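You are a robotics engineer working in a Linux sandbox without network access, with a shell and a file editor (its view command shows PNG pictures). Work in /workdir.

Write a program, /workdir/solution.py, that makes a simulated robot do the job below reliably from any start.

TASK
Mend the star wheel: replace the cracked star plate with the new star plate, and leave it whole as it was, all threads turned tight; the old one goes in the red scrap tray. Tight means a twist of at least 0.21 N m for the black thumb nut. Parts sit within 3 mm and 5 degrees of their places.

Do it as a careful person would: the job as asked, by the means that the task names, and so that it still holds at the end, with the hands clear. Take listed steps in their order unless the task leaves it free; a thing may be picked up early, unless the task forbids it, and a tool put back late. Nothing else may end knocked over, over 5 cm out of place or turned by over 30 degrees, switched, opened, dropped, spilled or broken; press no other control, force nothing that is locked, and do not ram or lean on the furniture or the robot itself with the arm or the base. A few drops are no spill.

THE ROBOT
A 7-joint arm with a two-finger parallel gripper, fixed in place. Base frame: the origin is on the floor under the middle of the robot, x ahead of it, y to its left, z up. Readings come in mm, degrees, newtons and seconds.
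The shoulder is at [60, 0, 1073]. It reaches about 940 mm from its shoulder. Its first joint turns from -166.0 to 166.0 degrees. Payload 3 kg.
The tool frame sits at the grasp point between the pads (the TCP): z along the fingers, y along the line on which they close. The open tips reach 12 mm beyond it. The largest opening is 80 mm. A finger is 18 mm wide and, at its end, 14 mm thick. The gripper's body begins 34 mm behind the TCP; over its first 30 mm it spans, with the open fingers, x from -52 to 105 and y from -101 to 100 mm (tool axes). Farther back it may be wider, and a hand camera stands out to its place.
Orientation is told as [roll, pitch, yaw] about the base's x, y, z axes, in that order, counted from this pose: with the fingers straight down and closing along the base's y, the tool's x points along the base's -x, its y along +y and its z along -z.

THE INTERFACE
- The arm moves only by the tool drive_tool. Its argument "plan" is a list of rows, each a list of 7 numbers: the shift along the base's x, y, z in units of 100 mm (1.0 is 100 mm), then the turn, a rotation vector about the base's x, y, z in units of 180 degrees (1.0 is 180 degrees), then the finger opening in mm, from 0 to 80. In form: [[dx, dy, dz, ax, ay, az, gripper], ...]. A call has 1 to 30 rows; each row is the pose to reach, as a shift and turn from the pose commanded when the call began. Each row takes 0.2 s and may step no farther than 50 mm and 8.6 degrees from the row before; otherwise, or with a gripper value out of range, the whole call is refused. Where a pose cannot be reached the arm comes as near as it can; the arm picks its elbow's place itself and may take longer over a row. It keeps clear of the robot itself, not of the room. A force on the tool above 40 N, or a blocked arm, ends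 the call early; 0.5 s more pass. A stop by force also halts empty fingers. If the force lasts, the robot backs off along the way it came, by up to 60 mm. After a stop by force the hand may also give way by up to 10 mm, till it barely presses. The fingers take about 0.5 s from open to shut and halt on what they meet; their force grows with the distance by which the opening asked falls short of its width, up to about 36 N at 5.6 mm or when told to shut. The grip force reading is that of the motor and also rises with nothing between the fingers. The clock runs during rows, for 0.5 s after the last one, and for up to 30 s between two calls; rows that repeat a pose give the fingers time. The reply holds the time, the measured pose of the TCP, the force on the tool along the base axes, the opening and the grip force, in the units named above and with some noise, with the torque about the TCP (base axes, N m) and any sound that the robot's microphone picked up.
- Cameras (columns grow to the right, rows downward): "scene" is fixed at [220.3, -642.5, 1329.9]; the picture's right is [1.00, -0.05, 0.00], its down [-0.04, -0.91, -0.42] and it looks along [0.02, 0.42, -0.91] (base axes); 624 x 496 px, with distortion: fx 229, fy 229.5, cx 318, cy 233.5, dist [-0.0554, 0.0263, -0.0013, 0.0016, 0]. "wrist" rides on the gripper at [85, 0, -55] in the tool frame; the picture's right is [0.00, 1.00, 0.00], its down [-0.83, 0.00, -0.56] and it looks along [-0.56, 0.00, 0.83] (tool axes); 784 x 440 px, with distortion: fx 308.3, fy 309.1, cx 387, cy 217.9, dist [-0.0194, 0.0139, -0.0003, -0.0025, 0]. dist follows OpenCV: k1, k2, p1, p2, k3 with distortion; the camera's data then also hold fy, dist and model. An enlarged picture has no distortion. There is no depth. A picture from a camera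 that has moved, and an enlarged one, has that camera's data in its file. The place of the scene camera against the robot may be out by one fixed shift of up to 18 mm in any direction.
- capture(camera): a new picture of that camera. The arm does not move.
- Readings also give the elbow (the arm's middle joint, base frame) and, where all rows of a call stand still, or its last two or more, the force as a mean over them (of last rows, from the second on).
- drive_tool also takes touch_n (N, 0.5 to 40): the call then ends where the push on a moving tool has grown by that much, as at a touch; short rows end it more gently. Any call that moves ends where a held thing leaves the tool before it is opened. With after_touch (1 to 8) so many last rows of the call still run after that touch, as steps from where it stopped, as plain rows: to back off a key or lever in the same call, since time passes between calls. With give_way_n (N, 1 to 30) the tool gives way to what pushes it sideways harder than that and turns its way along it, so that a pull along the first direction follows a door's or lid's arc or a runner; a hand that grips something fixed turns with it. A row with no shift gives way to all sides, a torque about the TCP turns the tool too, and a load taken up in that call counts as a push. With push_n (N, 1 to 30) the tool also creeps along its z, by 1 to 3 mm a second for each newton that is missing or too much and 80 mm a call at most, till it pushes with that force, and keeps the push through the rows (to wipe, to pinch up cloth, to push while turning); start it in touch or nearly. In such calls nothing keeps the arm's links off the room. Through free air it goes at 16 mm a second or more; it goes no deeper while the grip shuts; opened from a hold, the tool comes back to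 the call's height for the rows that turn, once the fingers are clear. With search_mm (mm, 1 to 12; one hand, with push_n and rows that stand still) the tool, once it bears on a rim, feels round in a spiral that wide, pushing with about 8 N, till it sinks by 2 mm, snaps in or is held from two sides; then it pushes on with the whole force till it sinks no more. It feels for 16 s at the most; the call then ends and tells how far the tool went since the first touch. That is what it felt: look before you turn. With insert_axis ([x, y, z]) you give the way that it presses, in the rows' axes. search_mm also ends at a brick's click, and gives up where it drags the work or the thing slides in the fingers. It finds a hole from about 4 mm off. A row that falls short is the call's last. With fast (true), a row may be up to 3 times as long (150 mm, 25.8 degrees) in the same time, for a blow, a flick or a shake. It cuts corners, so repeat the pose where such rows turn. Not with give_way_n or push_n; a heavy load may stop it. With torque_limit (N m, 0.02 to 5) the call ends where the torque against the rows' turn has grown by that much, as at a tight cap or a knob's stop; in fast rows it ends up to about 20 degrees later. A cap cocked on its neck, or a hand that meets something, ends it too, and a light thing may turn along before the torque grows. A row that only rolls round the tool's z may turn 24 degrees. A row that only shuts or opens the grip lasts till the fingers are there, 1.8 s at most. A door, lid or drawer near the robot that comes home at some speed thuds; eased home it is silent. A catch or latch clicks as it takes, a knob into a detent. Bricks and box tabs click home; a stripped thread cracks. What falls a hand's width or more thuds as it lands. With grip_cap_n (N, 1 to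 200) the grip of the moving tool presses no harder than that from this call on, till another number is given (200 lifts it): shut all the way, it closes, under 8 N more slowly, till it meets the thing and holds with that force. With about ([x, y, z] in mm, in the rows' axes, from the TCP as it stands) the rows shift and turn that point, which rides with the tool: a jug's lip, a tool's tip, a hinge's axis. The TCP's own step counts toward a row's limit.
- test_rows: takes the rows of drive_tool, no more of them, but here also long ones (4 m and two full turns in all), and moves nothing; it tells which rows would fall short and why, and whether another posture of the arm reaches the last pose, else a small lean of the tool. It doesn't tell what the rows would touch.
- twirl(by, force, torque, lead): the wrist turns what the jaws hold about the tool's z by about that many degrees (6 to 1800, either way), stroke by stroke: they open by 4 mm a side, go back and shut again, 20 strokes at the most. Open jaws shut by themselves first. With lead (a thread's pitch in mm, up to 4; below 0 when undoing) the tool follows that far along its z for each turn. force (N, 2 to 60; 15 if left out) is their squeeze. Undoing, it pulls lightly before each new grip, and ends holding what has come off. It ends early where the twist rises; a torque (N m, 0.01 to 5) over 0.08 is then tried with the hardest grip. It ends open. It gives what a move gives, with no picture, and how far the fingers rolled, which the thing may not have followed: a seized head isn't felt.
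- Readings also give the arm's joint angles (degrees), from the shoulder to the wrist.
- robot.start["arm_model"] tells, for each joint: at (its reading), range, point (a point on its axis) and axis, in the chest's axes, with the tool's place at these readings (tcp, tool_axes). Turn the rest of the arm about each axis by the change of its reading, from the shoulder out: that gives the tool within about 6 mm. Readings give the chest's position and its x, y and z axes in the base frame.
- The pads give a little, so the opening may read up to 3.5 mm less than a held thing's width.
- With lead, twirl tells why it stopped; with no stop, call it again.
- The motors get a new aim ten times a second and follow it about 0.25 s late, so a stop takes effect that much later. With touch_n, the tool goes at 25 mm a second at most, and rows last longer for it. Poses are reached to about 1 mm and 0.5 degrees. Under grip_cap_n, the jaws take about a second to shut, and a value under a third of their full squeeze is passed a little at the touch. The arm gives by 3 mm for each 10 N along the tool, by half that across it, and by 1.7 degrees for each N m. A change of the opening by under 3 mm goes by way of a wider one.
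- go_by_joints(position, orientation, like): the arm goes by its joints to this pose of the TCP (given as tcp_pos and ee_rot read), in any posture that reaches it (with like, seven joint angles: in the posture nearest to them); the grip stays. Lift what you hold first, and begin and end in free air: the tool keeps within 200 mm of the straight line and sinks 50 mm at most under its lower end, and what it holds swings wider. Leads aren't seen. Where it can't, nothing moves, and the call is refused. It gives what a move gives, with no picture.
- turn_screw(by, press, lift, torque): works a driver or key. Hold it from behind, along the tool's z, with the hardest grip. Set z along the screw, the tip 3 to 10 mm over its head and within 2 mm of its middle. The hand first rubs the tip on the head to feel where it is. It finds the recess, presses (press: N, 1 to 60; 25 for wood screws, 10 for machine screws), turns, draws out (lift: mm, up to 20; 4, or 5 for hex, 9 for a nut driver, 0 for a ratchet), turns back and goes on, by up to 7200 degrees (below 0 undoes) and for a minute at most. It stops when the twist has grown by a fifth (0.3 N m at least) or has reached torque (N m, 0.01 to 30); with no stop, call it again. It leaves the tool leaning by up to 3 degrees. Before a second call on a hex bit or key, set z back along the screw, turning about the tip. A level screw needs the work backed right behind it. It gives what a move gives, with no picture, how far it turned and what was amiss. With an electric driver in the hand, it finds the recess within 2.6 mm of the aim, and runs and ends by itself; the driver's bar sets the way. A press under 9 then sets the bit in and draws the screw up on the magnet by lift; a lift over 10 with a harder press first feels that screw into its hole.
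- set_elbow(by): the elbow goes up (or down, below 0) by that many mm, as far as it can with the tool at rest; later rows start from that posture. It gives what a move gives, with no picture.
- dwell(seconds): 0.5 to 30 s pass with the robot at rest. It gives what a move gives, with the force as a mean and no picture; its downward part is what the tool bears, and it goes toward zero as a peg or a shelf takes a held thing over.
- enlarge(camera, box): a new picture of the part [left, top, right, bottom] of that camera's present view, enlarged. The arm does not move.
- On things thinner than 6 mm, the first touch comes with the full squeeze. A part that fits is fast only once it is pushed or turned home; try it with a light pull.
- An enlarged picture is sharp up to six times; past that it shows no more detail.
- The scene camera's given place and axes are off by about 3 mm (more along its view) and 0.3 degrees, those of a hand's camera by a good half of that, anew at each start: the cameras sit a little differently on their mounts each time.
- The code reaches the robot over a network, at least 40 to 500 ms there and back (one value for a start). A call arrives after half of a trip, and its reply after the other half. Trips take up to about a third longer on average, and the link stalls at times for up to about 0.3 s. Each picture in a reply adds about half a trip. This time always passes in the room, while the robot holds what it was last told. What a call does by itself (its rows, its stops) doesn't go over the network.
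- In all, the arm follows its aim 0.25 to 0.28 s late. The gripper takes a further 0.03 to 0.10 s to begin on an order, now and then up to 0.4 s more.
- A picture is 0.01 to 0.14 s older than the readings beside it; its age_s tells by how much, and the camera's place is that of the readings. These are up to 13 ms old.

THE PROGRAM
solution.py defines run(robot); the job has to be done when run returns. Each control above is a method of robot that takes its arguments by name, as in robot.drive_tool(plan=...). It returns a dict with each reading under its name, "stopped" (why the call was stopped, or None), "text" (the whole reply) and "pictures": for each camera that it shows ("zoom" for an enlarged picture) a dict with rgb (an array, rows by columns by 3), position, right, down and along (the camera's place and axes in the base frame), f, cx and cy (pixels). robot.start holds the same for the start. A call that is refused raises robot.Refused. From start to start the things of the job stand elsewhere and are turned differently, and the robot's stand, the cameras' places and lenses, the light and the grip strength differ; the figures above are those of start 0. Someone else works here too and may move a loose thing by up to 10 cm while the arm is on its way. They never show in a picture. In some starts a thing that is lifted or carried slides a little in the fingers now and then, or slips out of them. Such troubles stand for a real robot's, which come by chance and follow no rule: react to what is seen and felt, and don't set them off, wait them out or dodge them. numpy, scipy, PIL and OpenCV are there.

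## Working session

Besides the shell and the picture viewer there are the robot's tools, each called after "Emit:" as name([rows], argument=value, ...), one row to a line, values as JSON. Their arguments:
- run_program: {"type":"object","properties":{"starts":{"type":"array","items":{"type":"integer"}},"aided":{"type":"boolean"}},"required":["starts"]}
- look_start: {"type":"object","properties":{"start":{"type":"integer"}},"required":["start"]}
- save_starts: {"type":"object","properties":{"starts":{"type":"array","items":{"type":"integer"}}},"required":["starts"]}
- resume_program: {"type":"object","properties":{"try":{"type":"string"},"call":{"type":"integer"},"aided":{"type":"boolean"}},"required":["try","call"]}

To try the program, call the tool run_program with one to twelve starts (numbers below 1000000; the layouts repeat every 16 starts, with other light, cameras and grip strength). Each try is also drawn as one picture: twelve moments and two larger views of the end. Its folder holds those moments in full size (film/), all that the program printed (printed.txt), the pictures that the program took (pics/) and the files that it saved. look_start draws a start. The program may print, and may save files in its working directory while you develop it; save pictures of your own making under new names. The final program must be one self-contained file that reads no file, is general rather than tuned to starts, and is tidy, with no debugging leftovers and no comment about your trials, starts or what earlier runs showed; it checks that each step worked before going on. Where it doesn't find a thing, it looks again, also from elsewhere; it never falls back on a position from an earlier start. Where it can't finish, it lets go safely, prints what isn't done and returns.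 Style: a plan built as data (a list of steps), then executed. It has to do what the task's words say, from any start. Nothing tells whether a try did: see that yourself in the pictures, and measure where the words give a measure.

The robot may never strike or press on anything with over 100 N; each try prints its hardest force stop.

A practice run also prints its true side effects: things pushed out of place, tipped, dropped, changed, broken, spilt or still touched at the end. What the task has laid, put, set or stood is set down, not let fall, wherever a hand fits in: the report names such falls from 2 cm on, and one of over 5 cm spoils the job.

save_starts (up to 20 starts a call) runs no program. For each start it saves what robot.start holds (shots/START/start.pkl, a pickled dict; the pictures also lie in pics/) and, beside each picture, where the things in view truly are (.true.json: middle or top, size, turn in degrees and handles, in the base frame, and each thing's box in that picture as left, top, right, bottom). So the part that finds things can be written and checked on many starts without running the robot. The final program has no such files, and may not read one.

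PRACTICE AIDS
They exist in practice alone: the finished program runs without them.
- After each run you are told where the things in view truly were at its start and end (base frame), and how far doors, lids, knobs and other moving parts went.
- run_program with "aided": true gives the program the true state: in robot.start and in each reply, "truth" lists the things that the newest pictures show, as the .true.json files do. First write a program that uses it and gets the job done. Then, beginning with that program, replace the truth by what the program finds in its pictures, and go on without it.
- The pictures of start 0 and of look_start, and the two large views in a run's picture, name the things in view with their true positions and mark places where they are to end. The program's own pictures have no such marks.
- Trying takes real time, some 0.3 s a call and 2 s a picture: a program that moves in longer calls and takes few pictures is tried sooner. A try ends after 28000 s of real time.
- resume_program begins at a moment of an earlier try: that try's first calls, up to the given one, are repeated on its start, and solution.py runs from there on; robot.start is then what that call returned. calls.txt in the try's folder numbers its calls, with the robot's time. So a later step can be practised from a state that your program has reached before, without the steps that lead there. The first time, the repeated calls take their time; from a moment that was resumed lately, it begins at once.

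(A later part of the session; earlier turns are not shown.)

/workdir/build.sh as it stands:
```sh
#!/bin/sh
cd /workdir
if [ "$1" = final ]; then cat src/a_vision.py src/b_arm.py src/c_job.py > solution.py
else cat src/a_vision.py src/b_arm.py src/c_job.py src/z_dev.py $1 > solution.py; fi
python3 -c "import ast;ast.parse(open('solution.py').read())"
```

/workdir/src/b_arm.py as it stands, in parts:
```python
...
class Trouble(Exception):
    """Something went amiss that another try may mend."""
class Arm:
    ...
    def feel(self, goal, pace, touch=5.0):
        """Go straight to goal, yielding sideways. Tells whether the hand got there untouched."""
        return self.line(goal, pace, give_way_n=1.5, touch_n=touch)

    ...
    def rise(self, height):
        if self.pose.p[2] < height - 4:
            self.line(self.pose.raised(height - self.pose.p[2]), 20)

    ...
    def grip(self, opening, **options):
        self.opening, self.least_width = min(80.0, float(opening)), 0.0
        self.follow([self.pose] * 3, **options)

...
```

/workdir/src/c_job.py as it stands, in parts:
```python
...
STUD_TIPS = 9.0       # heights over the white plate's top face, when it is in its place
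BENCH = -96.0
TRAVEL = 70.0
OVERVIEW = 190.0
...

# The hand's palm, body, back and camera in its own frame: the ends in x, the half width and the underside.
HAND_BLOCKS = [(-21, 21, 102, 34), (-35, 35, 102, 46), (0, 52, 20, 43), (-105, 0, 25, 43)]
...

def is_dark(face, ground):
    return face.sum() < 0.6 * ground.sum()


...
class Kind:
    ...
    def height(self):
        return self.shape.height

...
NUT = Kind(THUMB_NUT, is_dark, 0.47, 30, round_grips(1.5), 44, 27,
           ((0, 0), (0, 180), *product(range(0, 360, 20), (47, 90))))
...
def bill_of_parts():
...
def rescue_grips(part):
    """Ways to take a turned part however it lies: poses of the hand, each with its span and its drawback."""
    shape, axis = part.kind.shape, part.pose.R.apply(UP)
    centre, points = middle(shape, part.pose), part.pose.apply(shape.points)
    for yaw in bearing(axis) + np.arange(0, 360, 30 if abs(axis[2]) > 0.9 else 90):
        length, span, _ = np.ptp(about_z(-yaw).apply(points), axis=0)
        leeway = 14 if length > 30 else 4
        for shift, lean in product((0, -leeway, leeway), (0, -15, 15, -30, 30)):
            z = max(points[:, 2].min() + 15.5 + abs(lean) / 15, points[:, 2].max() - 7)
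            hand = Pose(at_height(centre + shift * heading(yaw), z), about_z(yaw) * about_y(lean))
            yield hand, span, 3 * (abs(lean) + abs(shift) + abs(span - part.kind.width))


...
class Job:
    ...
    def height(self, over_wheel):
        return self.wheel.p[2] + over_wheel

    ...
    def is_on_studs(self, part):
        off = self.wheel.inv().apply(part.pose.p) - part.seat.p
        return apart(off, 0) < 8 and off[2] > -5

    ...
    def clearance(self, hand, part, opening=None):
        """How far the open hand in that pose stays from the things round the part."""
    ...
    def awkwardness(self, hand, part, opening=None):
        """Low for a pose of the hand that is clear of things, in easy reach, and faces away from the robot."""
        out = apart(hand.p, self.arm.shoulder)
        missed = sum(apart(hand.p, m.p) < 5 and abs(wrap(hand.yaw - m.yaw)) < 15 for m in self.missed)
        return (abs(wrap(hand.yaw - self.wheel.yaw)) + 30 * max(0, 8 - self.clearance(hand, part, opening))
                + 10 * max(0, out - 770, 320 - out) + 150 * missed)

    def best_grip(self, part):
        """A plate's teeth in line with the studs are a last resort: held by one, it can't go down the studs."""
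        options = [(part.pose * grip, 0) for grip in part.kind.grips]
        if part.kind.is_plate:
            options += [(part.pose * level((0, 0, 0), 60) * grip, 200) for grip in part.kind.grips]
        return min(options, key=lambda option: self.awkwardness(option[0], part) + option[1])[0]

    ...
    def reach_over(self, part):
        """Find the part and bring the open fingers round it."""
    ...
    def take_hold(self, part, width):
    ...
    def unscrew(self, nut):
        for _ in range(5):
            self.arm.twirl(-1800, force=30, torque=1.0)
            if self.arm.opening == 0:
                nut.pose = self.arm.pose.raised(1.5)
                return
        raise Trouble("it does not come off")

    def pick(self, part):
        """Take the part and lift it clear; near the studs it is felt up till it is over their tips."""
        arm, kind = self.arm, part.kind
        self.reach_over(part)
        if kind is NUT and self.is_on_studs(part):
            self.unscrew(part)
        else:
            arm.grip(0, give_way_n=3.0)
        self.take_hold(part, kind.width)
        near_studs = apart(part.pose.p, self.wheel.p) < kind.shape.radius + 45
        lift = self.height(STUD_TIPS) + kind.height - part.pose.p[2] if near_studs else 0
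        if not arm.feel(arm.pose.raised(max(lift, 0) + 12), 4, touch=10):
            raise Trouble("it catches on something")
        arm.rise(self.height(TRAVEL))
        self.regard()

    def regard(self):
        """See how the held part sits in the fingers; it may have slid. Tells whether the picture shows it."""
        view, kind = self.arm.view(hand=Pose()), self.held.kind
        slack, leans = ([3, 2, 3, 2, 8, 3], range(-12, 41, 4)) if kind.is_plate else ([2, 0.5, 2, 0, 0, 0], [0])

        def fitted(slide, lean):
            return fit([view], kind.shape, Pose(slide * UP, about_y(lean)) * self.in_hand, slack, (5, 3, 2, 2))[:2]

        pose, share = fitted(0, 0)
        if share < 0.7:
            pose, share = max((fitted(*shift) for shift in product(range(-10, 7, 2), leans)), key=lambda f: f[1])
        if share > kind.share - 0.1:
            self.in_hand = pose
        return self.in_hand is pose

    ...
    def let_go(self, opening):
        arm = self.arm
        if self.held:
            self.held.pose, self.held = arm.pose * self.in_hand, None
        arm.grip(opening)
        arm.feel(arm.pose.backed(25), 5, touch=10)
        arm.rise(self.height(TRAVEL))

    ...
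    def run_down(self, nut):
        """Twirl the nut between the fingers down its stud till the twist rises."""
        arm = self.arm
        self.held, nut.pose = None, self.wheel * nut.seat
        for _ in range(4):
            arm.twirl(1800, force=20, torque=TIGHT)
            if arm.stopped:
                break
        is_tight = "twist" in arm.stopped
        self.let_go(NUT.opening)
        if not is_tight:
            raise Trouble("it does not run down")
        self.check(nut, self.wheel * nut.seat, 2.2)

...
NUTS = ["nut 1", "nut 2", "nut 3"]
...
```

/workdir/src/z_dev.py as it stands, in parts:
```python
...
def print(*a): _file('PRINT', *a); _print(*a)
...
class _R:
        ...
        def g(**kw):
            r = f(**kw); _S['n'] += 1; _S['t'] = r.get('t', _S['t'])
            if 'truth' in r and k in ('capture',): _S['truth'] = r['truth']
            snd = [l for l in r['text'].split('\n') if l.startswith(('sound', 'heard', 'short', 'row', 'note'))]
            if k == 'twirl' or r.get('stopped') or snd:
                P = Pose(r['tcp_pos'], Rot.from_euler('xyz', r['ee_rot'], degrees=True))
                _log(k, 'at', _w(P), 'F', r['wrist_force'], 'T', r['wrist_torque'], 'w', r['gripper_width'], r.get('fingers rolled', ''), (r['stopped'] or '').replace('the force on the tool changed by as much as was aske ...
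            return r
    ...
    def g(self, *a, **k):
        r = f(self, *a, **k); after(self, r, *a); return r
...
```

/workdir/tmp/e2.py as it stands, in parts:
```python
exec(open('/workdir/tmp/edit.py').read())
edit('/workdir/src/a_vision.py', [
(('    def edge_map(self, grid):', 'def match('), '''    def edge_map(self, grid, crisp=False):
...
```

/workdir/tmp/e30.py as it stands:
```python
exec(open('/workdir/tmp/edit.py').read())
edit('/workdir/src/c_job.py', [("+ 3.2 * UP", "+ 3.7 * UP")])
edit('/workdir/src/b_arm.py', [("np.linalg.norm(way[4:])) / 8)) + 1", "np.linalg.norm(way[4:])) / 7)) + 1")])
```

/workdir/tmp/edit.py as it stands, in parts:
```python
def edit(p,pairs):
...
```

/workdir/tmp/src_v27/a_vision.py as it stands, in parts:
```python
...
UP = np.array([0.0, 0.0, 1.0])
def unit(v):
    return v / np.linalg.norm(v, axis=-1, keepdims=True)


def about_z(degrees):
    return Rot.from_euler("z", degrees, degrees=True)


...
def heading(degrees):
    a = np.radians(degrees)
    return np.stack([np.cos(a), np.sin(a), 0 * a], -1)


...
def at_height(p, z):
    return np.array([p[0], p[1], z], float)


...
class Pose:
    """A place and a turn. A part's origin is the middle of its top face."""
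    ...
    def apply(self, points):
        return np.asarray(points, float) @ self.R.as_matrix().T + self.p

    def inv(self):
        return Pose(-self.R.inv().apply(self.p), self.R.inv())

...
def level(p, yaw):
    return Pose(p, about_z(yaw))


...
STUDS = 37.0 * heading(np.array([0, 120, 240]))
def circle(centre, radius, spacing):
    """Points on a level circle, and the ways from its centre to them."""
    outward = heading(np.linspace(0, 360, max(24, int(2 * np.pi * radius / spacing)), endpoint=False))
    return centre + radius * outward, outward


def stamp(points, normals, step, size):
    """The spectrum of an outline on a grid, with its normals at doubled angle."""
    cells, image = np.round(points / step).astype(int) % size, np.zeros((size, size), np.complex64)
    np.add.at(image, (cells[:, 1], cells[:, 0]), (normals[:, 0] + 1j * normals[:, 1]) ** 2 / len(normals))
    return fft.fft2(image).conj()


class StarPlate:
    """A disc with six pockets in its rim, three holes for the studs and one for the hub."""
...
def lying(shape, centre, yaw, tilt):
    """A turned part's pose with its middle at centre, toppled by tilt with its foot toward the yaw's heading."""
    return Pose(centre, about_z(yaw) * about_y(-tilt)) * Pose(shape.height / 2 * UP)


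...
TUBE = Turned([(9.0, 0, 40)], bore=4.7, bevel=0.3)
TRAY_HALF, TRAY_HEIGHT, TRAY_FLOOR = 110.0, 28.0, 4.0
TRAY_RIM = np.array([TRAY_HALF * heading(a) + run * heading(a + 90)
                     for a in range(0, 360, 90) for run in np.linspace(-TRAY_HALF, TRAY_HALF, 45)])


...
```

```bash
cd /workdir; cp -r src tmp/src_v30; cat > tmp/e31.py <<'EOF'
exec(open('/workdir/tmp/edit.py').read())
edit('/workdir/src/a_vision.py', [
('''def stamp(points, normals, step, size):''',
'''def square(half):
    """Points on a level square round the origin."""
    return np.array([half * heading(a) + run * heading(a + 90)
                     for a in range(0, 360, 90) for run in np.linspace(-half, half, 45)])


def stamp(points, normals, step, size):'''),
('''TRAY_RIM = np.array([TRAY_HALF * heading(a) + run * heading(a + 90)
                     for a in range(0, 360, 90) for run in np.linspace(-TRAY_HALF, TRAY_HALF, 45)])
''', '''TRAY_RIM = square(TRAY_HALF)
'''),
])
edit('/workdir/src/c_job.py', [
('''BENCH = -96.0
''', '''FLANGE = -60.0
BENCH = -96.0
'''),
(('''# The hand's palm, body''', '''def is_dark'''),
'''# The hand's palm, body, back, camera and the camera's stalk in its own frame: ends in x, half width and underside.
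HAND_BLOCKS = [(-21, 21, 102, 34), (-35, 35, 102, 46), (0, 52, 20, 43), (-105, -72, 25, 43), (-72, 0, 25, 60)]

# Points on what is fixed of the wheel: the tips of the studs and the rims of the flange and of the foot.
FIXTURE = np.vstack([*[circle(stud + STUD_TIPS * UP, 4, 1.0)[0] for stud in STUDS], circle(FLANGE * UP, 50, 8.0)[0],
                     square(65) + (BENCH + 12) * UP])


'''),
('(0, -15, 15, -30, 30)):', '(0, -15, 15, -30, 30, 40, 50)):'),
(('''    def pick(self, part):''', '''    def regard(self):'''),
'''    def way_out(self, part):
        """The shift that frees a part: up and over the tips of the studs, or out from under the plates."""
        kind, top = part.kind, part.pose.p[2]
        out = at_height(part.pose.p - self.wheel.p, 0)
        gap = np.linalg.norm(out) - kind.shape.radius
        if gap < 45:
            return (12 + max(0, self.height(STUD_TIPS) + kind.height - top)) * UP
        return 12 * UP + (top < self.height(FLANGE)) * max(0, StarPlate.radius + 8 - gap) * unit(out)

    def pick(self, part):
        """Take the part, feel it free of the wheel, and lift it."""
        arm, kind = self.arm, part.kind
        self.reach_over(part)
        if kind is NUT and self.is_on_studs(part):
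            self.unscrew(part)
        else:
            arm.grip(0, give_way_n=3.0)
        self.take_hold(part, kind.width)
        if not arm.feel(Pose(self.way_out(part)) * arm.pose, 4, touch=10):
            raise Trouble("it catches on something")
        arm.rise(self.height(TRAVEL))
        self.regard()

'''),
('''        is_tight = "twist" in arm.stopped
        self.let_go(NUT.opening)
        if not is_tight:
            raise Trouble("it does not run down")
''', '''        self.let_go(NUT.opening)
'''),
])
EOF
python3 tmp/e31.py && cat > tmp/g1.py <<'EOF'
exec(open('/workdir/tmp/off.py').read())
class A: shoulder = np.array([60., 0, 1073])
j = Job.__new__(Job); j.arm = A(); j.parts = bill_of_parts(); j.missed = []
j.wheel = level([562, 562, 836], 45); j.tray = j.wheel * Pose([-5, -270, -68])
for n, p in j.parts.items(): p.pose = j.wheel * p.seat
j.parts['cracked plate'].pose = None
def best(part):
    return min(rescue_grips(part), key=lambda g: j.awkwardness(g[0], part, g[1] + 14) + g[2])
def show(part):
    h, span, _ = best(part); q = j.wheel.inv() * h
    lean = (about_z(-q.yaw) * q.R).as_rotvec(degrees=True)[1]
    return f"{j.clearance(h, part, span+14):5.1f}(y{q.yaw:4.0f} l{lean:3.0f})"
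nut = j.parts['nut 1']
print('nut, upright')
for a in (180, 165, 150, 135, 120, 90, 240):
    row = []
    for r in (80, 85, 90, 95, 100, 108, 116, 125):
        p = r * heading(a)
        if np.abs(p[:2]).max() < 78.6 and np.linalg.norm(np.maximum(np.abs(p[:2]) - 65, 0)) < 13.6: row.append(' ' * 17); continue
        nut.pose = j.wheel * Pose(p - 80 * UP)
        row.append(show(nut) if j.clearance(j.best_grip(nut), nut) <= 0 else '    plain grip   ')
    print(a, *row)
nut.pose = j.wheel * nut.seat
for n in ('nut 1', 'nut 2', 'nut 3', 'white plate'): j.parts[n].pose = None
sp = j.parts['spacer 1']
for way in (0, 45, 90):
  print('spacer lying, axis at', way)
  for a in (180, 150, 120):
    row = []
    for r in (75, 80, 85, 90, 95, 100, 108, 116):
        p = r * heading(a)
        sp.pose = j.wheel * lying(TUBE, p - 87 * UP, a + way, 90)
        if np.abs(j.wheel.inv().apply(sp.pose.apply(TUBE.points))[:, :2]).max(1).min() < 65: row.append(' ' * 17); continue
        row.append(show(sp))
    print(a, *row)
EOF
python3 tmp/g1.py
```

```text
nut, upright
180   0.7(y 165 l 50)   4.0(y-165 l 50)   4.1(y-165 l 50)   4.0(y-165 l 50)   0.1(y -15 l-30)   2.2(y  15 l-30)   2.2(y -15 l-30)   6.2(y -15 l-15)
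165                     4.5(y 165 l 50)   4.1(y 165 l 50)   4.1(y-165 l 50)   1.1(y -15 l-30)   2.2(y -15 l-30)   2.2(y -15 l-30)   8.1(y -15 l-15)
150                                                         1.1(y -15 l-30)   2.2(y -15 l-30)   2.2(y -15 l-30)   6.5(y -15 l-15)   8.9(y -15 l-15)
135                                                                                             2.2(y -15 l-30)   2.2(y -15 l-30)   9.9(y -45 l-15)
120                                                         3.8(y  75 l 50)   4.0(y  75 l 50)   6.6(y 105 l 50)   6.6(y  75 l 50)   6.2(y -45 l-15)
90   0.7(y  75 l 50)   4.1(y  75 l 50)   4.1(y  75 l 50)   4.4(y  75 l 50)   4.4(y  45 l 50)   6.5(y  45 l 50)   6.7(y -75 l-15)   9.0(y -75 l-15)
240                                                        -1.6(y-105 l 40)   0.1(y  75 l-30)   2.2(y  75 l-30)  -0.1(y  15 l-30)   6.2(y  45 l-15)
spacer lying, axis at 0
180                                                        10.2(y   0 l-15)  11.5(y   0 l-15)   9.1(y   0 l-15)  12.5(y   0 l  0)   9.0(y   0 l  0)
150                                                                                                              12.5(y -30 l  0)  12.5(y -30 l  0)
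120                                                                                                              12.5(y -60 l  0)   8.5(y -60 l  0)
spacer lying, axis at 45
180                                                         6.5(y-135 l 40)   3.7(y  45 l-15)   5.1(y  45 l-15)   6.6(y  45 l-15)   8.0(y  45 l-15)
150                                                                                             2.2(y  15 l-30)   6.1(y  15 l-15)   7.8(y  15 l-15)
120                                                                           0.8(y  75 l 15)   6.5(y  75 l 50)   1.8(y -15 l  0)   6.1(y -15 l-15)
spacer lying, axis at 90
180   3.5(y  -0 l -0)   3.5(y  -0 l -0)   6.3(y  -0 l-15)   7.2(y  -0 l-15)   8.9(y  -0 l-15)   9.1(y  -0 l-15)  11.2(y  -0 l-15)   9.0(y  -0 l -0)
150                                                                                             3.2(y -30 l -0)   8.6(y -30 l -0)  12.5(y -30 l -0)
120                                                                                             3.5(y -60 l -0)   8.4(y -60 l-15)   8.5(y -60 l -0)
```

```bash
cd /workdir; for s in 3211 3215; do grep " wheel \| tray " runs/030_start$s/log.txt | cut -c1-200 | sed -n '1p;$p'; grep -n "berth" runs/030_start$s/log.txt | cut -c1-100; done; sed -n 478,486p runs/030_start3211/calls.txt | cut -c1-150;  sed -n 186,196p runs/030_start3215/log.txt | cut -c1-200; sed -n 503,510p runs/030_start3215/calls.txt | cut -c1-150
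```

```text
  [25 40s] wheel [562.2 562.  835.9] r[ 0.   0.  45.1] mount [-84.3  -0.5  55. ] r[107.6 107.9  33.4] share 0.87
  [305 929s] tray [  -2.5 -269.4  -68. ] r[0.  0.  0.9] in view 0.68 | true tray[-5, -270, -68]
13:  [40 67s] berth white plate [-153.  147.  -96.]
14:  [40 67s] berth nut 1 [-150.   -8.  -96.]
29:  [76 276s] berth nut 2 [-125.  -85.  -96.]
44:  [111 484s] berth nut 3 [-190.  -65.  -96.]
59:  [147 690s] berth white plate [-153.  147.  -96.]
71:  [183 744s] berth spacer 1 [-212.   20.  -96.]
83:  [218 796s] berth spacer 2 [-159. -147.  -96.]
95:  [252 848s] berth spacer 3 [-170. -215.  -96.]
  [25 34s] wheel [420.7 420.6 835.3] r[ 0.   0.  44.9] mount [-84.2   0.5  55.6] r[108.1 107.7  33.2] share 0.86
  [302 883s] tray [  -1.9 -269.4  -68. ] r[0.  0.  1.1] in view 0.69 | true tray[-5, -270, -67]
13:  [40 58s] berth white plate [-150.  144.  -96.]
14:  [40 58s] berth nut 1 [-150.   -9.  -96.]
29:  [79 265s] berth nut 2 [-124.  -85.  -96.]
44:  [118 470s] berth nut 3 [-189.  -65.  -96.]
59:  [155 674s] berth white plate [-153.  147.  -96.]
71:  [187 718s] berth spacer 1 [-212.   20.  -96.]
83:  [220 764s] berth spacer 2 [-158. -147.  -96.]
95:  [251 809s] berth spacer 3 [-223. -128.  -96.]
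478 1202.4 s dwell
479 1202.8 s capture
480 1204.6 s drive_tool
481 1206.7 s drive_tool
482 1208.1 s dwell
483 1208.5 s capture
484 1210.3 s drive_tool
485 1212.4 s drive_tool
486 1214.3 s drive_tool
  [493 1290s] twirl at [37.3  0.3 14.7] r[   0.8    0.5 -131.8] F [0.8, -0.7, 0.6] T [0.01, 0.01, 0.02] w 42.7 900.0  
  [494 1313s] twirl at [37.4  0.5 14.8] r[ 0.3 -1.1 69.2] F [0.5, 0.0, 1.2] T [0.02, 0.0, 0.01] w 42.8 27.0 the twist at the wrist rose to the torque asked for 
  [500 1321s] confirm nut 1 OK 0.68 [36.7 -0.  16. ] r[0. 0. 0.] off [-0.2 -0.2  0. ] | true nut[37, 0, 17] nut[-124, -85, -79] nut[-189, -65, -79]
  [500 1321s] done; cpu 0.8 new[1, 0, -49] white[0, -1, 1] nut[37, 0, 17] nut[-124, -85, -79] nut[-189, -65, -79] cracked[-5, -271, -81] leaflet[279, 231, 170] tray[-5, -270, -67]
== mount nut 2
  [503 1325s] confirm nut 2 OK 0.97 [-124.   -84.9  -80. ] r[ 0.   0.  29.8] off [ 0.  -0.3  0. ] | true nut[37, 0, 17] nut[-124, -85, -79] nut[-189, -65, -79]
  [507 1331s] confirm nut 2 NO 0.00 [-125.6  -84.   -80. ] r[0. 0. 0.] off [-1.8 -0.5  0. ] | true nut[37, 0, 17] nut[-94, -16, -79] nut[-189, -65, -79]
PRINT mount nut 2: it is no longer there
  [510 1336s] unwind [43.3, -2.9, -3.7, 150.8, -0.3, 31.8, -35.0] not needed
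  [513 1339s] confirm nut 2 NO 0.00 [-125.4  -87.9  -80. ] r[0. 0. 0.] off [ 1.1 -3.1  0. ] | true nut[37, 0, 17] nut[-94, -16, -79] nut[-189, -65, -79]
  [522 1348s] examine nut 2 close [-124.  -85.  -88.] top share 0.32 [] | true [([37.3, 0.1, 8.7], 0), ([-94.2, -15.6, -87.3], 0), ([-188.9, -65.2, -87.3], 0)]
503 1325.5 s capture
504 1327.5 s drive_tool
505 1329.5 s drive_tool
506 1330.7 s dwell
507 1331.0 s capture
508 1332.7 s drive_tool
509 1334.5 s drive_tool
510 1336.2 s drive_tool
```

```bash
cd /workdir; cat > tmp/res1.py <<'EOF'


# dev: take up the job in the middle (resumed tries of 3211 / 3215)
def restore(j):
    far = j.arm.pose.p[0] > 400
    j.wheel = level([562.2, 562, 835.9], 45.1) if far else level([420.7, 420.6, 835.3], 44.9)
    mp, mr = ([-84.3, -0.5, 55], [107.6, 107.9, 33.4]) if far else ([-84.2, .5, 55.6], [108.1, 107.7, 33.2])
    j.arm.mount = Pose(mp, Rot.from_rotvec(mr, degrees=True))
    j.tray = j.wheel * Pose([-2.5, -269.4, -68])
    for n, p in j.parts.items(): p.pose = j.wheel * p.seat
    j.parts['cracked plate'].pose = j.wheel * Pose([-5, -271, -82])
    for n, b in zip(NUTS, [(-150, -9), (-124, -85), (-189, -65)]):
        p = j.parts[n]; p.berth = j.wheel.apply([*b, BENCH])
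        if far or n != 'nut 1': p.pose = level(p.berth + 16 * UP, 45)
    PLAN[1:] = [(Job.mount, 'nut 1' if far else 'nut 2')]
PLAN = [(restore,), None]
TRIES = 3
EOF
./build.sh tmp/res1.py
```

```text
(no output)
```

Emit:
resume_program(try="runs/030_start3211", call=483, aided=true)

```text
start 3211: the program ran to its end; ended at 1607 s after 97 calls; force stops 0; side effects: none; picture: runs/031_start3211/film.png
truly, at the start (base frame, mm): new star plate middle [382.0, 764.0, 763.0], turned -33.0 degrees; spacer middle [526.0, 572.0, 806.0], turned -45.0 degrees; white star plate middle [562.0, 562.0, 831.0], turned -45.0 degrees; black thumb nut middle [588.0, 588.0, 844.0], turned -45.0 degrees; black thumb nut middle [526.0, 572.0, 844.0], turned -45.0 degrees; black thumb nut middle [572.0, 526.0, 844.0], turned -45.0 degrees; cracked star plate middle [562.0, 562.0, 781.0], turned -45.0 degrees; red scrap tray top [750.0, 368.0, 744.0], turned -45.0 degrees
truly, at the end (base frame, mm): new star plate middle [562.0, 562.0, 781.0], turned -45.0 degrees; spacer middle [588.0, 588.0, 806.0], turned -43.0 degrees; white star plate middle [563.0, 562.0, 831.0], turned -46.0 degrees; black thumb nut middle [588.0, 588.0, 844.0], turned 102.0 degrees; black thumb nut middle [534.0, 414.0, 748.0], turned -25.0 degrees; black thumb nut middle [475.0, 382.0, 748.0], turned -30.0 degrees; cracked star plate middle [752.0, 366.0, 749.0], turned -45.0 degrees; red scrap tray top [750.0, 368.0, 744.0], turned -45.0 degrees; scrap tray middle [750.0, 368.0, 754.0], turned -45.0 degrees; leaflet middle [712.0, 857.0, 873.0], turned -30.0 degrees
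The wheel is mended.
```

```bash
cd /workdir; cut -c1-230 runs/031_start3211/log.txt
```

```text
== restore
  [0 0s] done; cpu 0.0 
== mount nut 1
  [4 1206s] confirm nut 1 NO 0.00 [-151.2  -10.   -80. ] r[ 0.   0.  -0.1] off [-0.1 -1.6  0. ] | true nut[-91, 26, -80] nut[-125, -84, -80] nut[-189, -65, -80]
  [13 1216s] examine nut 1 close [-150.   -9.  -88.] top share 0.52 [] | true [([-90.6, 25.8, -87.9], 0), ([-124.7, -84.5, -87.9], 0), ([-189.1, -65.3, -87.9], 0)]
  [22 1230s] examine nut 1 far [-150.   -9.  -96.] top share 0.99 [([-90.4, 25.4, -87.1], 0, -45), ([-118.9, -241.3, -76.4], 47, 176), ([-122.2, -256.2, -65.1], 47, 175)] | true [([-90.6, 25.8, -87.9], 0), ([-124.7, -84.5, -87.9],
  [31 1262s] examine nut 1 close [-90.  25. -87.] top share 0.96 [([-90.4, 25.4, -87.2], 0, -45)] | true [([-90.6, 25.8, -87.9], 0), ([-124.7, -84.5, -87.9], 0), ([-189.1, -65.3, -87.9], 0)]
  [37 1278s] spot [-149.  243.  -96.]
  [37 1278s] seize [-90.4  25.4 -76.3] r[-70.2   9.3 150.5] tilt 50 span 27 clear 4.6
  [46 1301s] hold nut 1 w 26.5 [ 2.9 -0.1 -1.8] r[-64.2 -17.2 137.7]
  [53 1322s] drive_tool at [-149.   245.6  -76. ] r[-50.1  31.2 107.1] F [-0.6, -0.5, 0.5] T [0.04, 0.0, -0.03] w 26.5  stopped in row 9: TOUCH 
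  [53 1322s] down: dz 0.6 part at [-149.1  246.1  -79.4] r[  0.3  -0.1 -94.3]
  [68 1348s] examine nut 1 close [-149.  246.  -87.] top share 0.95 [([-149.3, 245.2, -87.2], 0, -45)] | true [([-148.9, 245.8, -87.9], 0), ([-124.7, -84.5, -87.9], 0), ([-189.1, -65.3, -87.9], 0)]
  [72 1356s] confirm nut 1 OK 0.76 [-149.8  245.3  -79.2] r[0. 0. 0.] off [-0.4 -0.3  0. ] | true nut[-149, 246, -80] nut[-125, -84, -80] nut[-189, -65, -80]
  [75 1362s] hold nut 1 w 27.0 [-0.2  0.   1.7] r[0. 0. 0.]
  [78 1366s] regard [-0.6  0.   1.4] r[0. 0. 0.] share 0.64/0.64 was [-0.2  0.   1.7] r[0. 0. 0.] w 27.0
  [80 1370s] regard [-0.7  0.1  1.4] r[0. 0. 0.] share 0.74/0.74 was [-0.6  0.   1.4] r[0. 0. 0.] w 27.0
  [82 1373s] regard [-0.6  0.   1.4] r[0. 0. 0.] share 0.72/0.72 was [-0.7  0.1  1.4] r[0. 0. 0.] w 27.0
  [87 1380s] drive_tool at [36.9  0.1 22. ] r[-0.3  0.1  0.2] F [-0.3, 0.4, -0.2] T [0.01, 0.1, 0.03] w 27.0  stopped in row 7: TOUCH 
  [87 1380s] down: dz 0.4 part at [36.3  0.1 23.4] r[-0.3  0.1  0.2]
  [88 1442s] twirl at [37.1  0.1 19.6] r[   0.1    1.  -100.6] F [-0.6, -0.1, -0.8] T [0.0, 0.01, 0.01] w 42.9 1000.0  
  [89 1504s] twirl at [36.2  0.6 17.1] r[  -0.2    0.9 -101.6] F [0.1, 0.1, 0.5] T [0.02, 0.0, 0.04] w 41.8 900.0  
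  [90 1569s] twirl at [36.8  0.1 19. ] r[ 0.1  0.3 10.2] F [0.4, 0.2, -1.0] T [0.0, 0.04, 0.02] w 41.7 591.0  
  [91 1598s] twirl at [36.9  0.2 18.9] r[ 0.1 -0.1 40.5] F [-0.2, -0.2, -0.4] T [-0.04, 0.04, 0.01] w 41.7 208.0 the twist at the wrist rose to the torque asked for 
  [97 1606s] confirm nut 1 OK 0.80 [36.8  0.2 16. ] r[0. 0. 0.] off [-0.3 -0.   0. ] | true nut[37, 0, 16] nut[-125, -84, -80] nut[-189, -65, -80]
  [97 1606s] done; cpu 30.6 new[0, 0, -50] spacer[37, 0, -10] white[1, -1, 0] nut[37, 0, 16] nut[-125, -84, -80] nut[-189, -65, -80] cracked[-5, -273, -82] tray[-5, -270, -68] leaflet[315, 102, 170]
PRINT The wheel is mended.
```

View /workdir/runs/031_start3211/film.png

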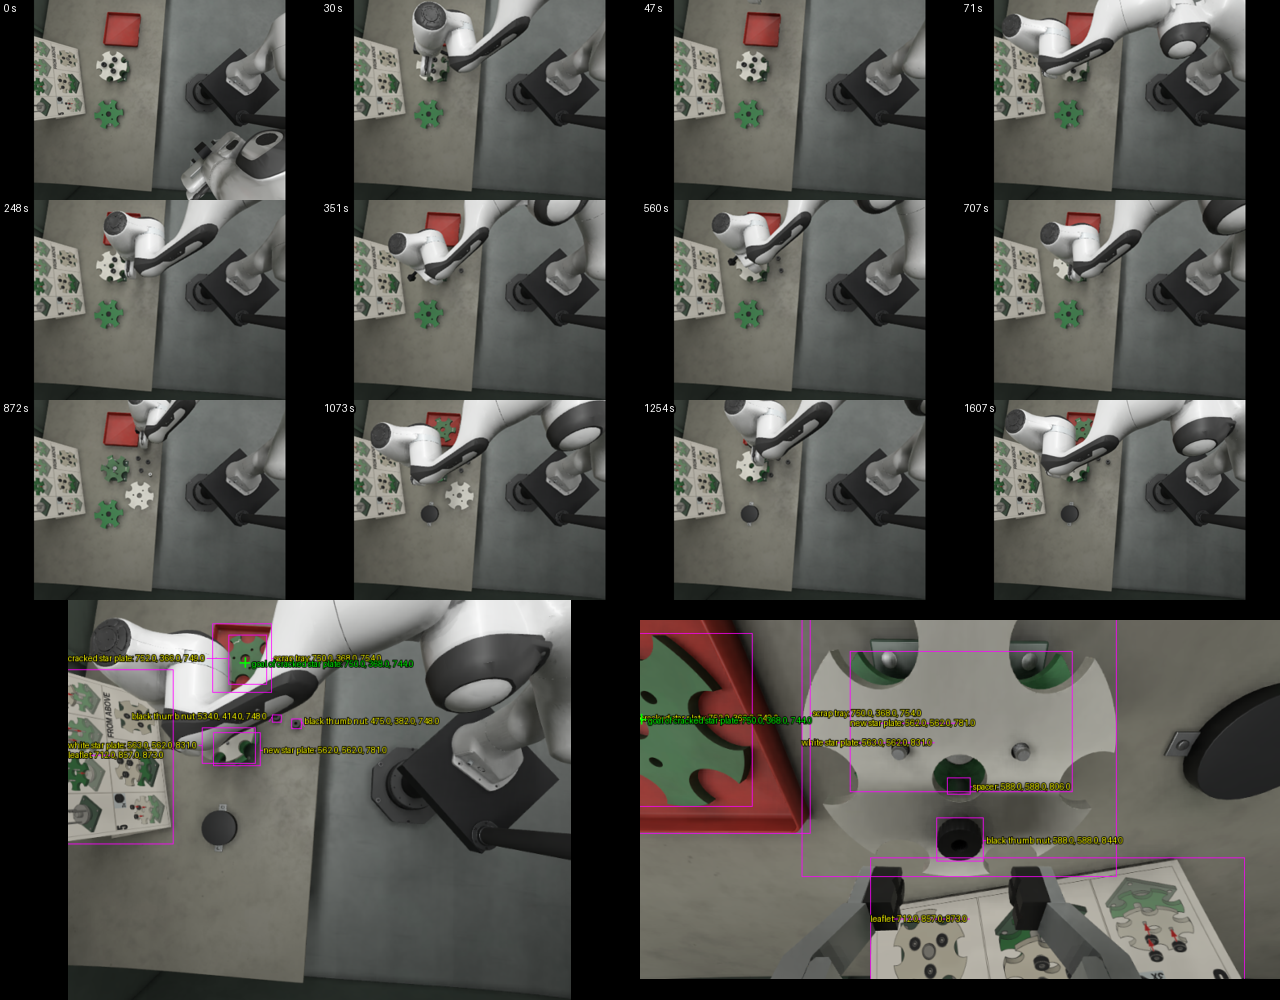

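Emit:
resume_program(try="runs/030_start3215", call=507, aided=true)

```text
start 3215: the program ran to its end; ended at 2635 s after 622 calls; force stops 2, the hardest at 52 N; side effects: none; picture: runs/032_start3215/film.png
truly, at the start (base frame, mm): new star plate middle [240.0, 622.0, 763.0], turned -33.0 degrees; white star plate middle [421.0, 421.0, 831.0], turned -45.0 degrees; black thumb nut middle [447.0, 447.0, 844.0], turned -45.0 degrees; black thumb nut middle [385.0, 430.0, 844.0], turned -45.0 degrees; black thumb nut middle [430.0, 385.0, 844.0], turned -45.0 degrees; cracked star plate middle [421.0, 421.0, 781.0], turned -45.0 degrees; red scrap tray top [608.0, 226.0, 744.0], turned -45.0 degrees; scrap tray middle [608.0, 226.0, 754.0], turned -45.0 degrees
truly, at the end (base frame, mm): new star plate middle [240.0, 622.0, 763.0], turned -33.0 degrees; white star plate middle [420.0, 421.0, 831.0], turned -44.0 degrees; black thumb nut middle [323.0, 309.0, 748.0], turned 134.0 degrees; black thumb nut middle [393.0, 276.0, 748.0], turned -15.0 degrees; black thumb nut middle [331.0, 242.0, 748.0], turned -79.0 degrees; cracked star plate middle [421.0, 421.0, 781.0], turned -45.0 degrees; red scrap tray top [608.0, 226.0, 744.0], turned -45.0 degrees; leaflet middle [467.0, 787.0, 873.0], turned -52.0 degrees
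mount nut 1: it is nowhere to be seen
mount nut 1: it is nowhere to be seen
mount nut 1: it is nowhere to be seen
Not done: mount nut 1
```

```bash
cd /workdir; ls runs | tail -4; cut -c1-230 runs/032_start3215/log.txt | head -50; head -5 runs/032_start3215/calls.txt; wc -l runs/032_start3215/calls.txt; sed -n 500,512p runs/032_start3215/calls.txt
```

```text
030_start3225
030_start3230
031_start3211
032_start3215
== restore
  [0 0s] done; cpu 0.0 
== mount nut 1
  [4 1207s] confirm nut 1 NO 0.00 [-150.4   -9.2  -80. ] r[ 0.   0.  -0.1] off [-0.1 -0.4  0. ] | true nut[-348, -9, -80] nut[-322, -82, -80] nut[-390, -62, -80]
  [13 1216s] examine nut 1 close [-150.   -9.  -88.] top share 0.26 [] | true [([-348.1, -9.2, -87.9], 0), ([-322.0, -82.0, -87.9], 0), ([-389.9, -62.1, -87.9], 0)]
  [22 1228s] examine nut 1 far [-150.   -9.  -96.] top share 0.67 [] | true [([-348.1, -9.2, -87.9], 0), ([-322.0, -82.0, -87.9], 0), ([-389.9, -62.1, -87.9], 0)]
  [31 1258s] examine nut 1 far [-150.   -0.  -96.] top share 0.67 [([-10.9, 138.9, -72.8], 47, 173)] | true [([-348.1, -9.2, -87.9], 0), ([-322.0, -82.0, -87.9], 0), ([-389.9, -62.1, -87.9], 0)]
  [40 1288s] examine nut 1 close [-11. 139. -73.] top share 0.40 [] | true [([-348.1, -9.2, -87.9], 0), ([-322.0, -82.0, -87.9], 0), ([-389.9, -62.1, -87.9], 0)]
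  [49 1301s] examine nut 1 far [ 20.   0. -96.] top share 0.57 [] | true [([-348.1, -9.2, -87.9], 0), ([-322.0, -82.0, -87.9], 0), ([-389.9, -62.1, -87.9], 0)]
  [58 1334s] examine nut 1 far [-150. -210.  -96.] top share 0.62 [([-258.5, -46.2, -72.3], 90, -1)] | true [([-348.1, -9.2, -87.9], 0), ([-322.0, -82.0, -87.9], 0), ([-389.9, -62.1, -87.9], 0)]
  [67 1361s] examine nut 1 close [-258.  -46.  -72.] top share 0.43 [] | true [([-348.1, -9.2, -87.9], 0), ([-322.0, -82.0, -87.9], 0), ([-389.9, -62.1, -87.9], 0)]
  [76 1372s] examine nut 1 far [-150.  210.  -96.] top share 0.67 [([-14.5, 84.1, -75.1], 47, 174), ([-1.2, 268.0, -75.2], 47, 167)] | true [([-348.1, -9.2, -87.9], 0), ([-322.0, -82.0, -87.9], 0), ([-389.9, -62.1, -87.9], 0)]
  [85 1402s] examine nut 1 close [-15.  84. -75.] top share 0.45 [] | true [([-348.1, -9.2, -87.9], 0), ([-322.0, -82.0, -87.9], 0), ([-389.9, -62.1, -87.9], 0)]
  [94 1414s] examine nut 1 close [ -1. 268. -75.] top share 0.53 [] | true [([-348.1, -9.2, -87.9], 0), ([-322.0, -82.0, -87.9], 0), ([-389.9, -62.1, -87.9], 0)]
  [103 1428s] examine nut 1 far [  20. -210.  -96.] top share 0.65 [([-93.9, -191.1, -82.8], 90, 0), ([-93.2, -265.6, -91.9], 90, 0)] | true [([-348.1, -9.2, -87.9], 0), ([-322.0, -82.0, -87.9], 0), ([-389.9, -62.1, -87.9], 0)]
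  [112 1457s] examine nut 1 close [ -94. -191.  -83.] top share 0.40 [] | true [([-348.1, -9.2, -87.9], 0), ([-322.0, -82.0, -87.9], 0), ([-389.9, -62.1, -87.9], 0)]
  [121 1469s] examine nut 1 close [ -93. -266.  -92.] top share 0.41 [] | true [([-348.1, -9.2, -87.9], 0), ([-322.0, -82.0, -87.9], 0), ([-389.9, -62.1, -87.9], 0)]
  [130 1481s] examine nut 1 far [ 20. 210. -96.] top share 0.60 [] | true [([-348.1, -9.2, -87.9], 0), ([-322.0, -82.0, -87.9], 0), ([-389.9, -62.1, -87.9], 0)]
  [140 1515s] examine nut 1 far [-150. -420.  -96.] top share 0.63 [([-99.7, -357.6, -82.2], 47, -179)] | true [([-348.1, -9.2, -87.9], 0), ([-322.0, -82.0, -87.9], 0), ([-389.9, -62.1, -87.9], 0)]
  [149 1541s] examine nut 1 close [-100. -358.  -82.] top share 0.54 [] | true [([-348.1, -9.2, -87.9], 0), ([-322.0, -82.0, -87.9], 0), ([-389.9, -62.1, -87.9], 0)]
  [158 1555s] examine nut 1 far [-150.  420.  -96.] top share 0.75 [([43.6, 443.2, -84.2], 90, 89), ([16.3, 393.8, -80.3], 47, 155), ([32.8, 442.6, -74.6], 90, 89)] | true [([-348.1, -9.2, -87.9], 0), ([-322.0, -82.0, -87.9], 0), 
  [167 1581s] examine nut 1 close [ 44. 443. -84.] top share 0.67 [] | true [([-348.1, -9.2, -87.9], 0), ([-322.0, -82.0, -87.9], 0), ([-389.9, -62.1, -87.9], 0)]
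  [176 1591s] examine nut 1 close [ 16. 394. -80.] top share 0.70 [] | true [([-348.1, -9.2, -87.9], 0), ([-322.0, -82.0, -87.9], 0), ([-389.9, -62.1, -87.9], 0)]
  [185 1602s] examine nut 1 close [ 33. 443. -75.] top share 0.64 [] | true [([-348.1, -9.2, -87.9], 0), ([-322.0, -82.0, -87.9], 0), ([-389.9, -62.1, -87.9], 0)]
  [195 1620s] examine nut 1 far [  20. -420.  -96.] top share 0.52 [] | true [([-348.1, -9.2, -87.9], 0), ([-322.0, -82.0, -87.9], 0), ([-389.9, -62.1, -87.9], 0)]
  [204 1648s] examine nut 1 far [ 20. 420. -96.] top share 0.60 [] | true [([-348.1, -9.2, -87.9], 0), ([-322.0, -82.0, -87.9], 0), ([-389.9, -62.1, -87.9], 0)]
PRINT mount nut 1: it is nowhere to be seen
  [208 1674s] unwind [66.2, 49.8, 32.5, 51.7, -24.4, 84.0, 46.3] [74.7, -7.0, 7.4, 118.4, 1.0, 68.6, -0.9]
  [217 1687s] examine nut 1 close [-150.   -9.  -88.] top share 0.27 [] | true [([-348.1, -9.2, -87.9], 0), ([-322.0, -82.0, -87.9], 0), ([-389.9, -62.1, -87.9], 0)]
  [226 1701s] examine nut 1 far [-150.   -9.  -96.] top share 0.68 [([-30.7, 51.3, -70.9], 47, 176), ([-14.4, 28.6, -69.5], 90, -82)] | true [([-348.1, -9.2, -87.9], 0), ([-322.0, -82.0, -87.9], 0), ([-389.9, -62.1, -87.9], 0)]
  [235 1731s] examine nut 1 close [-31.  51. -71.] top share 0.48 [] | true [([-348.1, -9.2, -87.9], 0), ([-322.0, -82.0, -87.9], 0), ([-389.9, -62.1, -87.9], 0)]
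  [244 1744s] examine nut 1 close [-14.  29. -69.] top share 0.49 [] | true [([-348.1, -9.2, -87.9], 0), ([-322.0, -82.0, -87.9], 0), ([-389.9, -62.1, -87.9], 0)]
  [253 1759s] examine nut 1 far [-150.   -0.  -96.] top share 0.64 [([-6.4, 141.0, -77.8], 47, 174), ([-14.9, 29.1, -71.9], 90, -84)] | true [([-348.1, -9.2, -87.9], 0), ([-322.0, -82.0, -87.9], 0), ([-389.9, -62.1, -87.9], 0)]
  [262 1788s] examine nut 1 close [ -6. 141. -78.] top share 0.36 [] | true [([-348.1, -9.2, -87.9], 0), ([-322.0, -82.0, -87.9], 0), ([-389.9, -62.1, -87.9], 0)]
  [271 1800s] examine nut 1 close [-15.  29. -72.] top share 0.47 [] | true [([-348.1, -9.2, -87.9], 0), ([-322.0, -82.0, -87.9], 0), ([-389.9, -62.1, -87.9], 0)]
  [280 1812s] examine nut 1 far [ 20.   0. -96.] top share 0.61 [] | true [([-348.1, -9.2, -87.9], 0), ([-322.0, -82.0, -87.9], 0), ([-389.9, -62.1, -87.9], 0)]
  [289 1844s] examine nut 1 far [-150. -210.  -96.] top share 0.62 [] | true [([-348.1, -9.2, -87.9], 0), ([-322.0, -82.0, -87.9], 0), ([-389.9, -62.1, -87.9], 0)]
  [298 1870s] examine nut 1 far [-150.  210.  -96.] top share 0.72 [([-14.8, 84.9, -74.3], 47, 174), ([-20.8, 178.9, -88.3], 47, 173)] | true [([-348.1, -9.2, -87.9], 0), ([-322.0, -82.0, -87.9], 0), ([-389.9, -62.1, -87.9], 0)]
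  [307 1902s] examine nut 1 close [-15.  85. -74.] top share 0.45 [] | true [([-348.1, -9.2, -87.9], 0), ([-322.0, -82.0, -87.9], 0), ([-389.9, -62.1, -87.9], 0)]
  [316 1914s] examine nut 1 close [-21. 179. -88.] top share 0.43 [] | true [([-348.1, -9.2, -87.9], 0), ([-322.0, -82.0, -87.9], 0), ([-389.9, -62.1, -87.9], 0)]
  [325 1929s] examine nut 1 far [  20. -210.  -96.] top share 0.60 [([-93.2, -265.9, -88.5], 90, 0)] | true [([-348.1, -9.2, -87.9], 0), ([-322.0, -82.0, -87.9], 0), ([-389.9, -62.1, -87.9], 0)]
  [334 1959s] examine nut 1 close [ -93. -266.  -88.] top share 0.43 [] | true [([-348.1, -9.2, -87.9], 0), ([-322.0, -82.0, -87.9], 0), ([-389.9, -62.1, -87.9], 0)]
  [343 1972s] examine nut 1 far [ 20. 210. -96.] top share 0.65 [] | true [([-348.1, -9.2, -87.9], 0), ([-322.0, -82.0, -87.9], 0), ([-389.9, -62.1, -87.9], 0)]
  [353 2008s] examine nut 1 far [-150. -420.  -96.] top share 0.60 [([-94.3, -356.6, -91.5], 47, 178)] | true [([-348.1, -9.2, -87.9], 0), ([-322.0, -82.0, -87.9], 0), ([-389.9, -62.1, -87.9], 0)]
  [362 2035s] examine nut 1 close [ -94. -357.  -92.] top share 0.49 [] | true [([-348.1, -9.2, -87.9], 0), ([-322.0, -82.0, -87.9], 0), ([-389.9, -62.1, -87.9], 0)]
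  [371 2050s] examine nut 1 far [-150.  420.  -96.] top share 0.80 [([14.3, 395.6, -75.1], 47, 175), ([43.3, 442.5, -71.4], 90, 89)] | true [([-348.1, -9.2, -87.9], 0), ([-322.0, -82.0, -87.9], 0), ([-389.9, -62.1, -87.9], 0)]
  [380 2078s] examine nut 1 close [ 14. 396. -75.] top share 0.68 [] | true [([-348.1, -9.2, -87.9], 0), ([-322.0, -82.0, -87.9], 0), ([-389.9, -62.1, -87.9], 0)]
  [389 2089s] examine nut 1 close [ 43. 443. -71.] top share 0.65 [] | true [([-348.1, -9.2, -87.9], 0), ([-322.0, -82.0, -87.9], 0), ([-389.9, -62.1, -87.9], 0)]
  [399 2105s] examine nut 1 far [  20. -420.  -96.] top share 0.51 [] | true [([-348.1, -9.2, -87.9], 0), ([-322.0, -82.0, -87.9], 0), ([-389.9, -62.1, -87.9], 0)]
  [408 2134s] examine nut 1 far [ 20. 420. -96.] top share 0.57 [] | true [([-348.1, -9.2, -87.9], 0), ([-322.0, -82.0, -87.9], 0), ([-389.9, -62.1, -87.9], 0)]
1 0.9 s drive_tool
2 1.1 s capture
3 2.5 s dwell
4 2.8 s capture
5 5.4 s drive_tool
1129 runs/032_start3215/calls.txt
500 1189.3 s capture
501 1192.8 s drive_tool
502 1194.1 s dwell
503 1194.3 s capture
504 1196.4 s drive_tool
505 1198.4 s drive_tool
506 1199.6 s dwell
507 1199.9 s capture
508 1202.4 s drive_tool
509 1206.1 s drive_tool
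510 1207.4 s dwell
511 1207.6 s capture
512 1209.2 s drive_tool
```

View /workdir/runs/032_start3215/film.png

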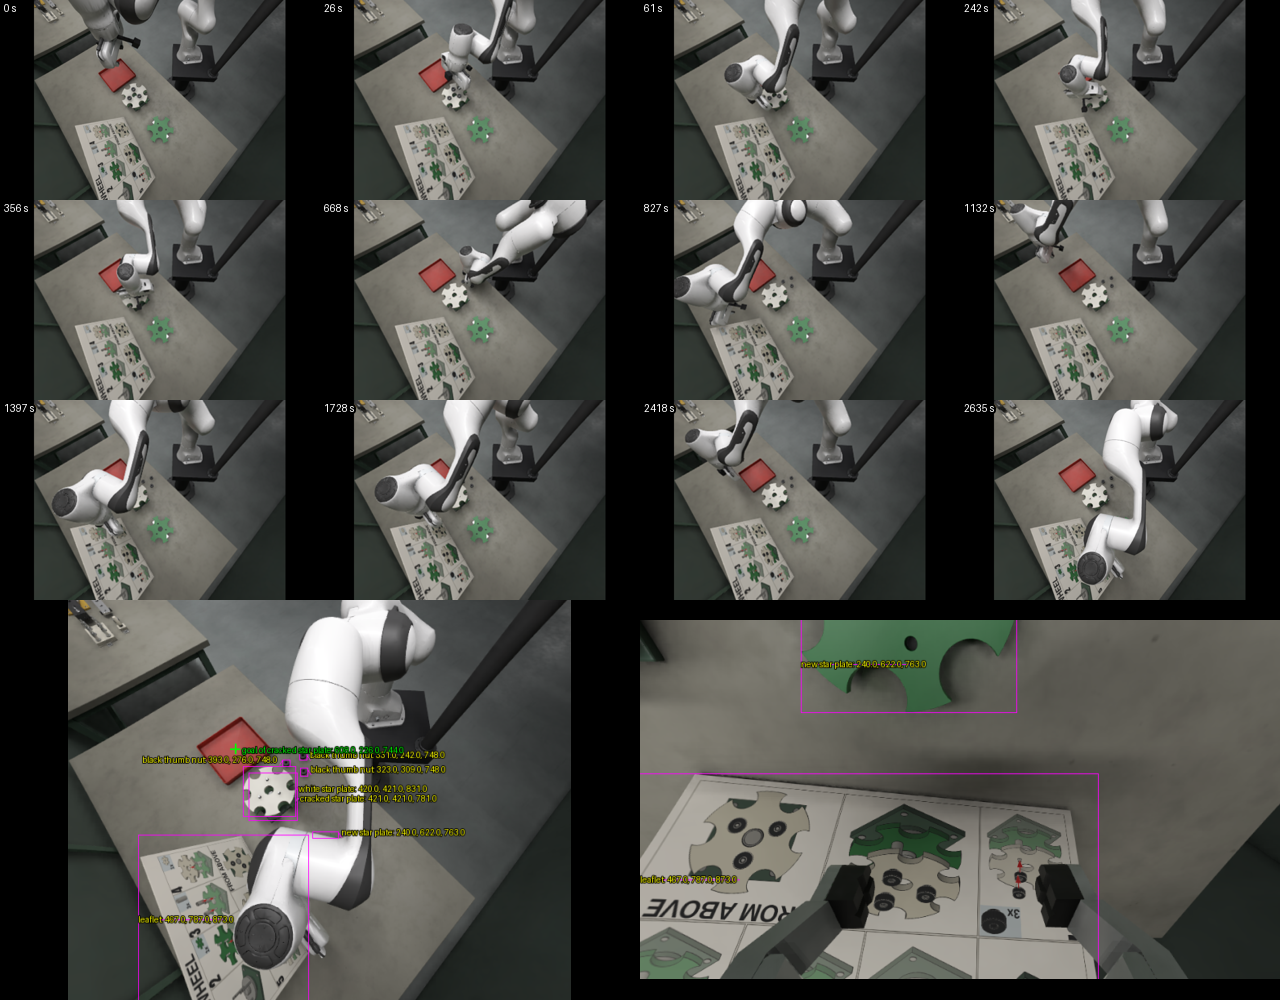

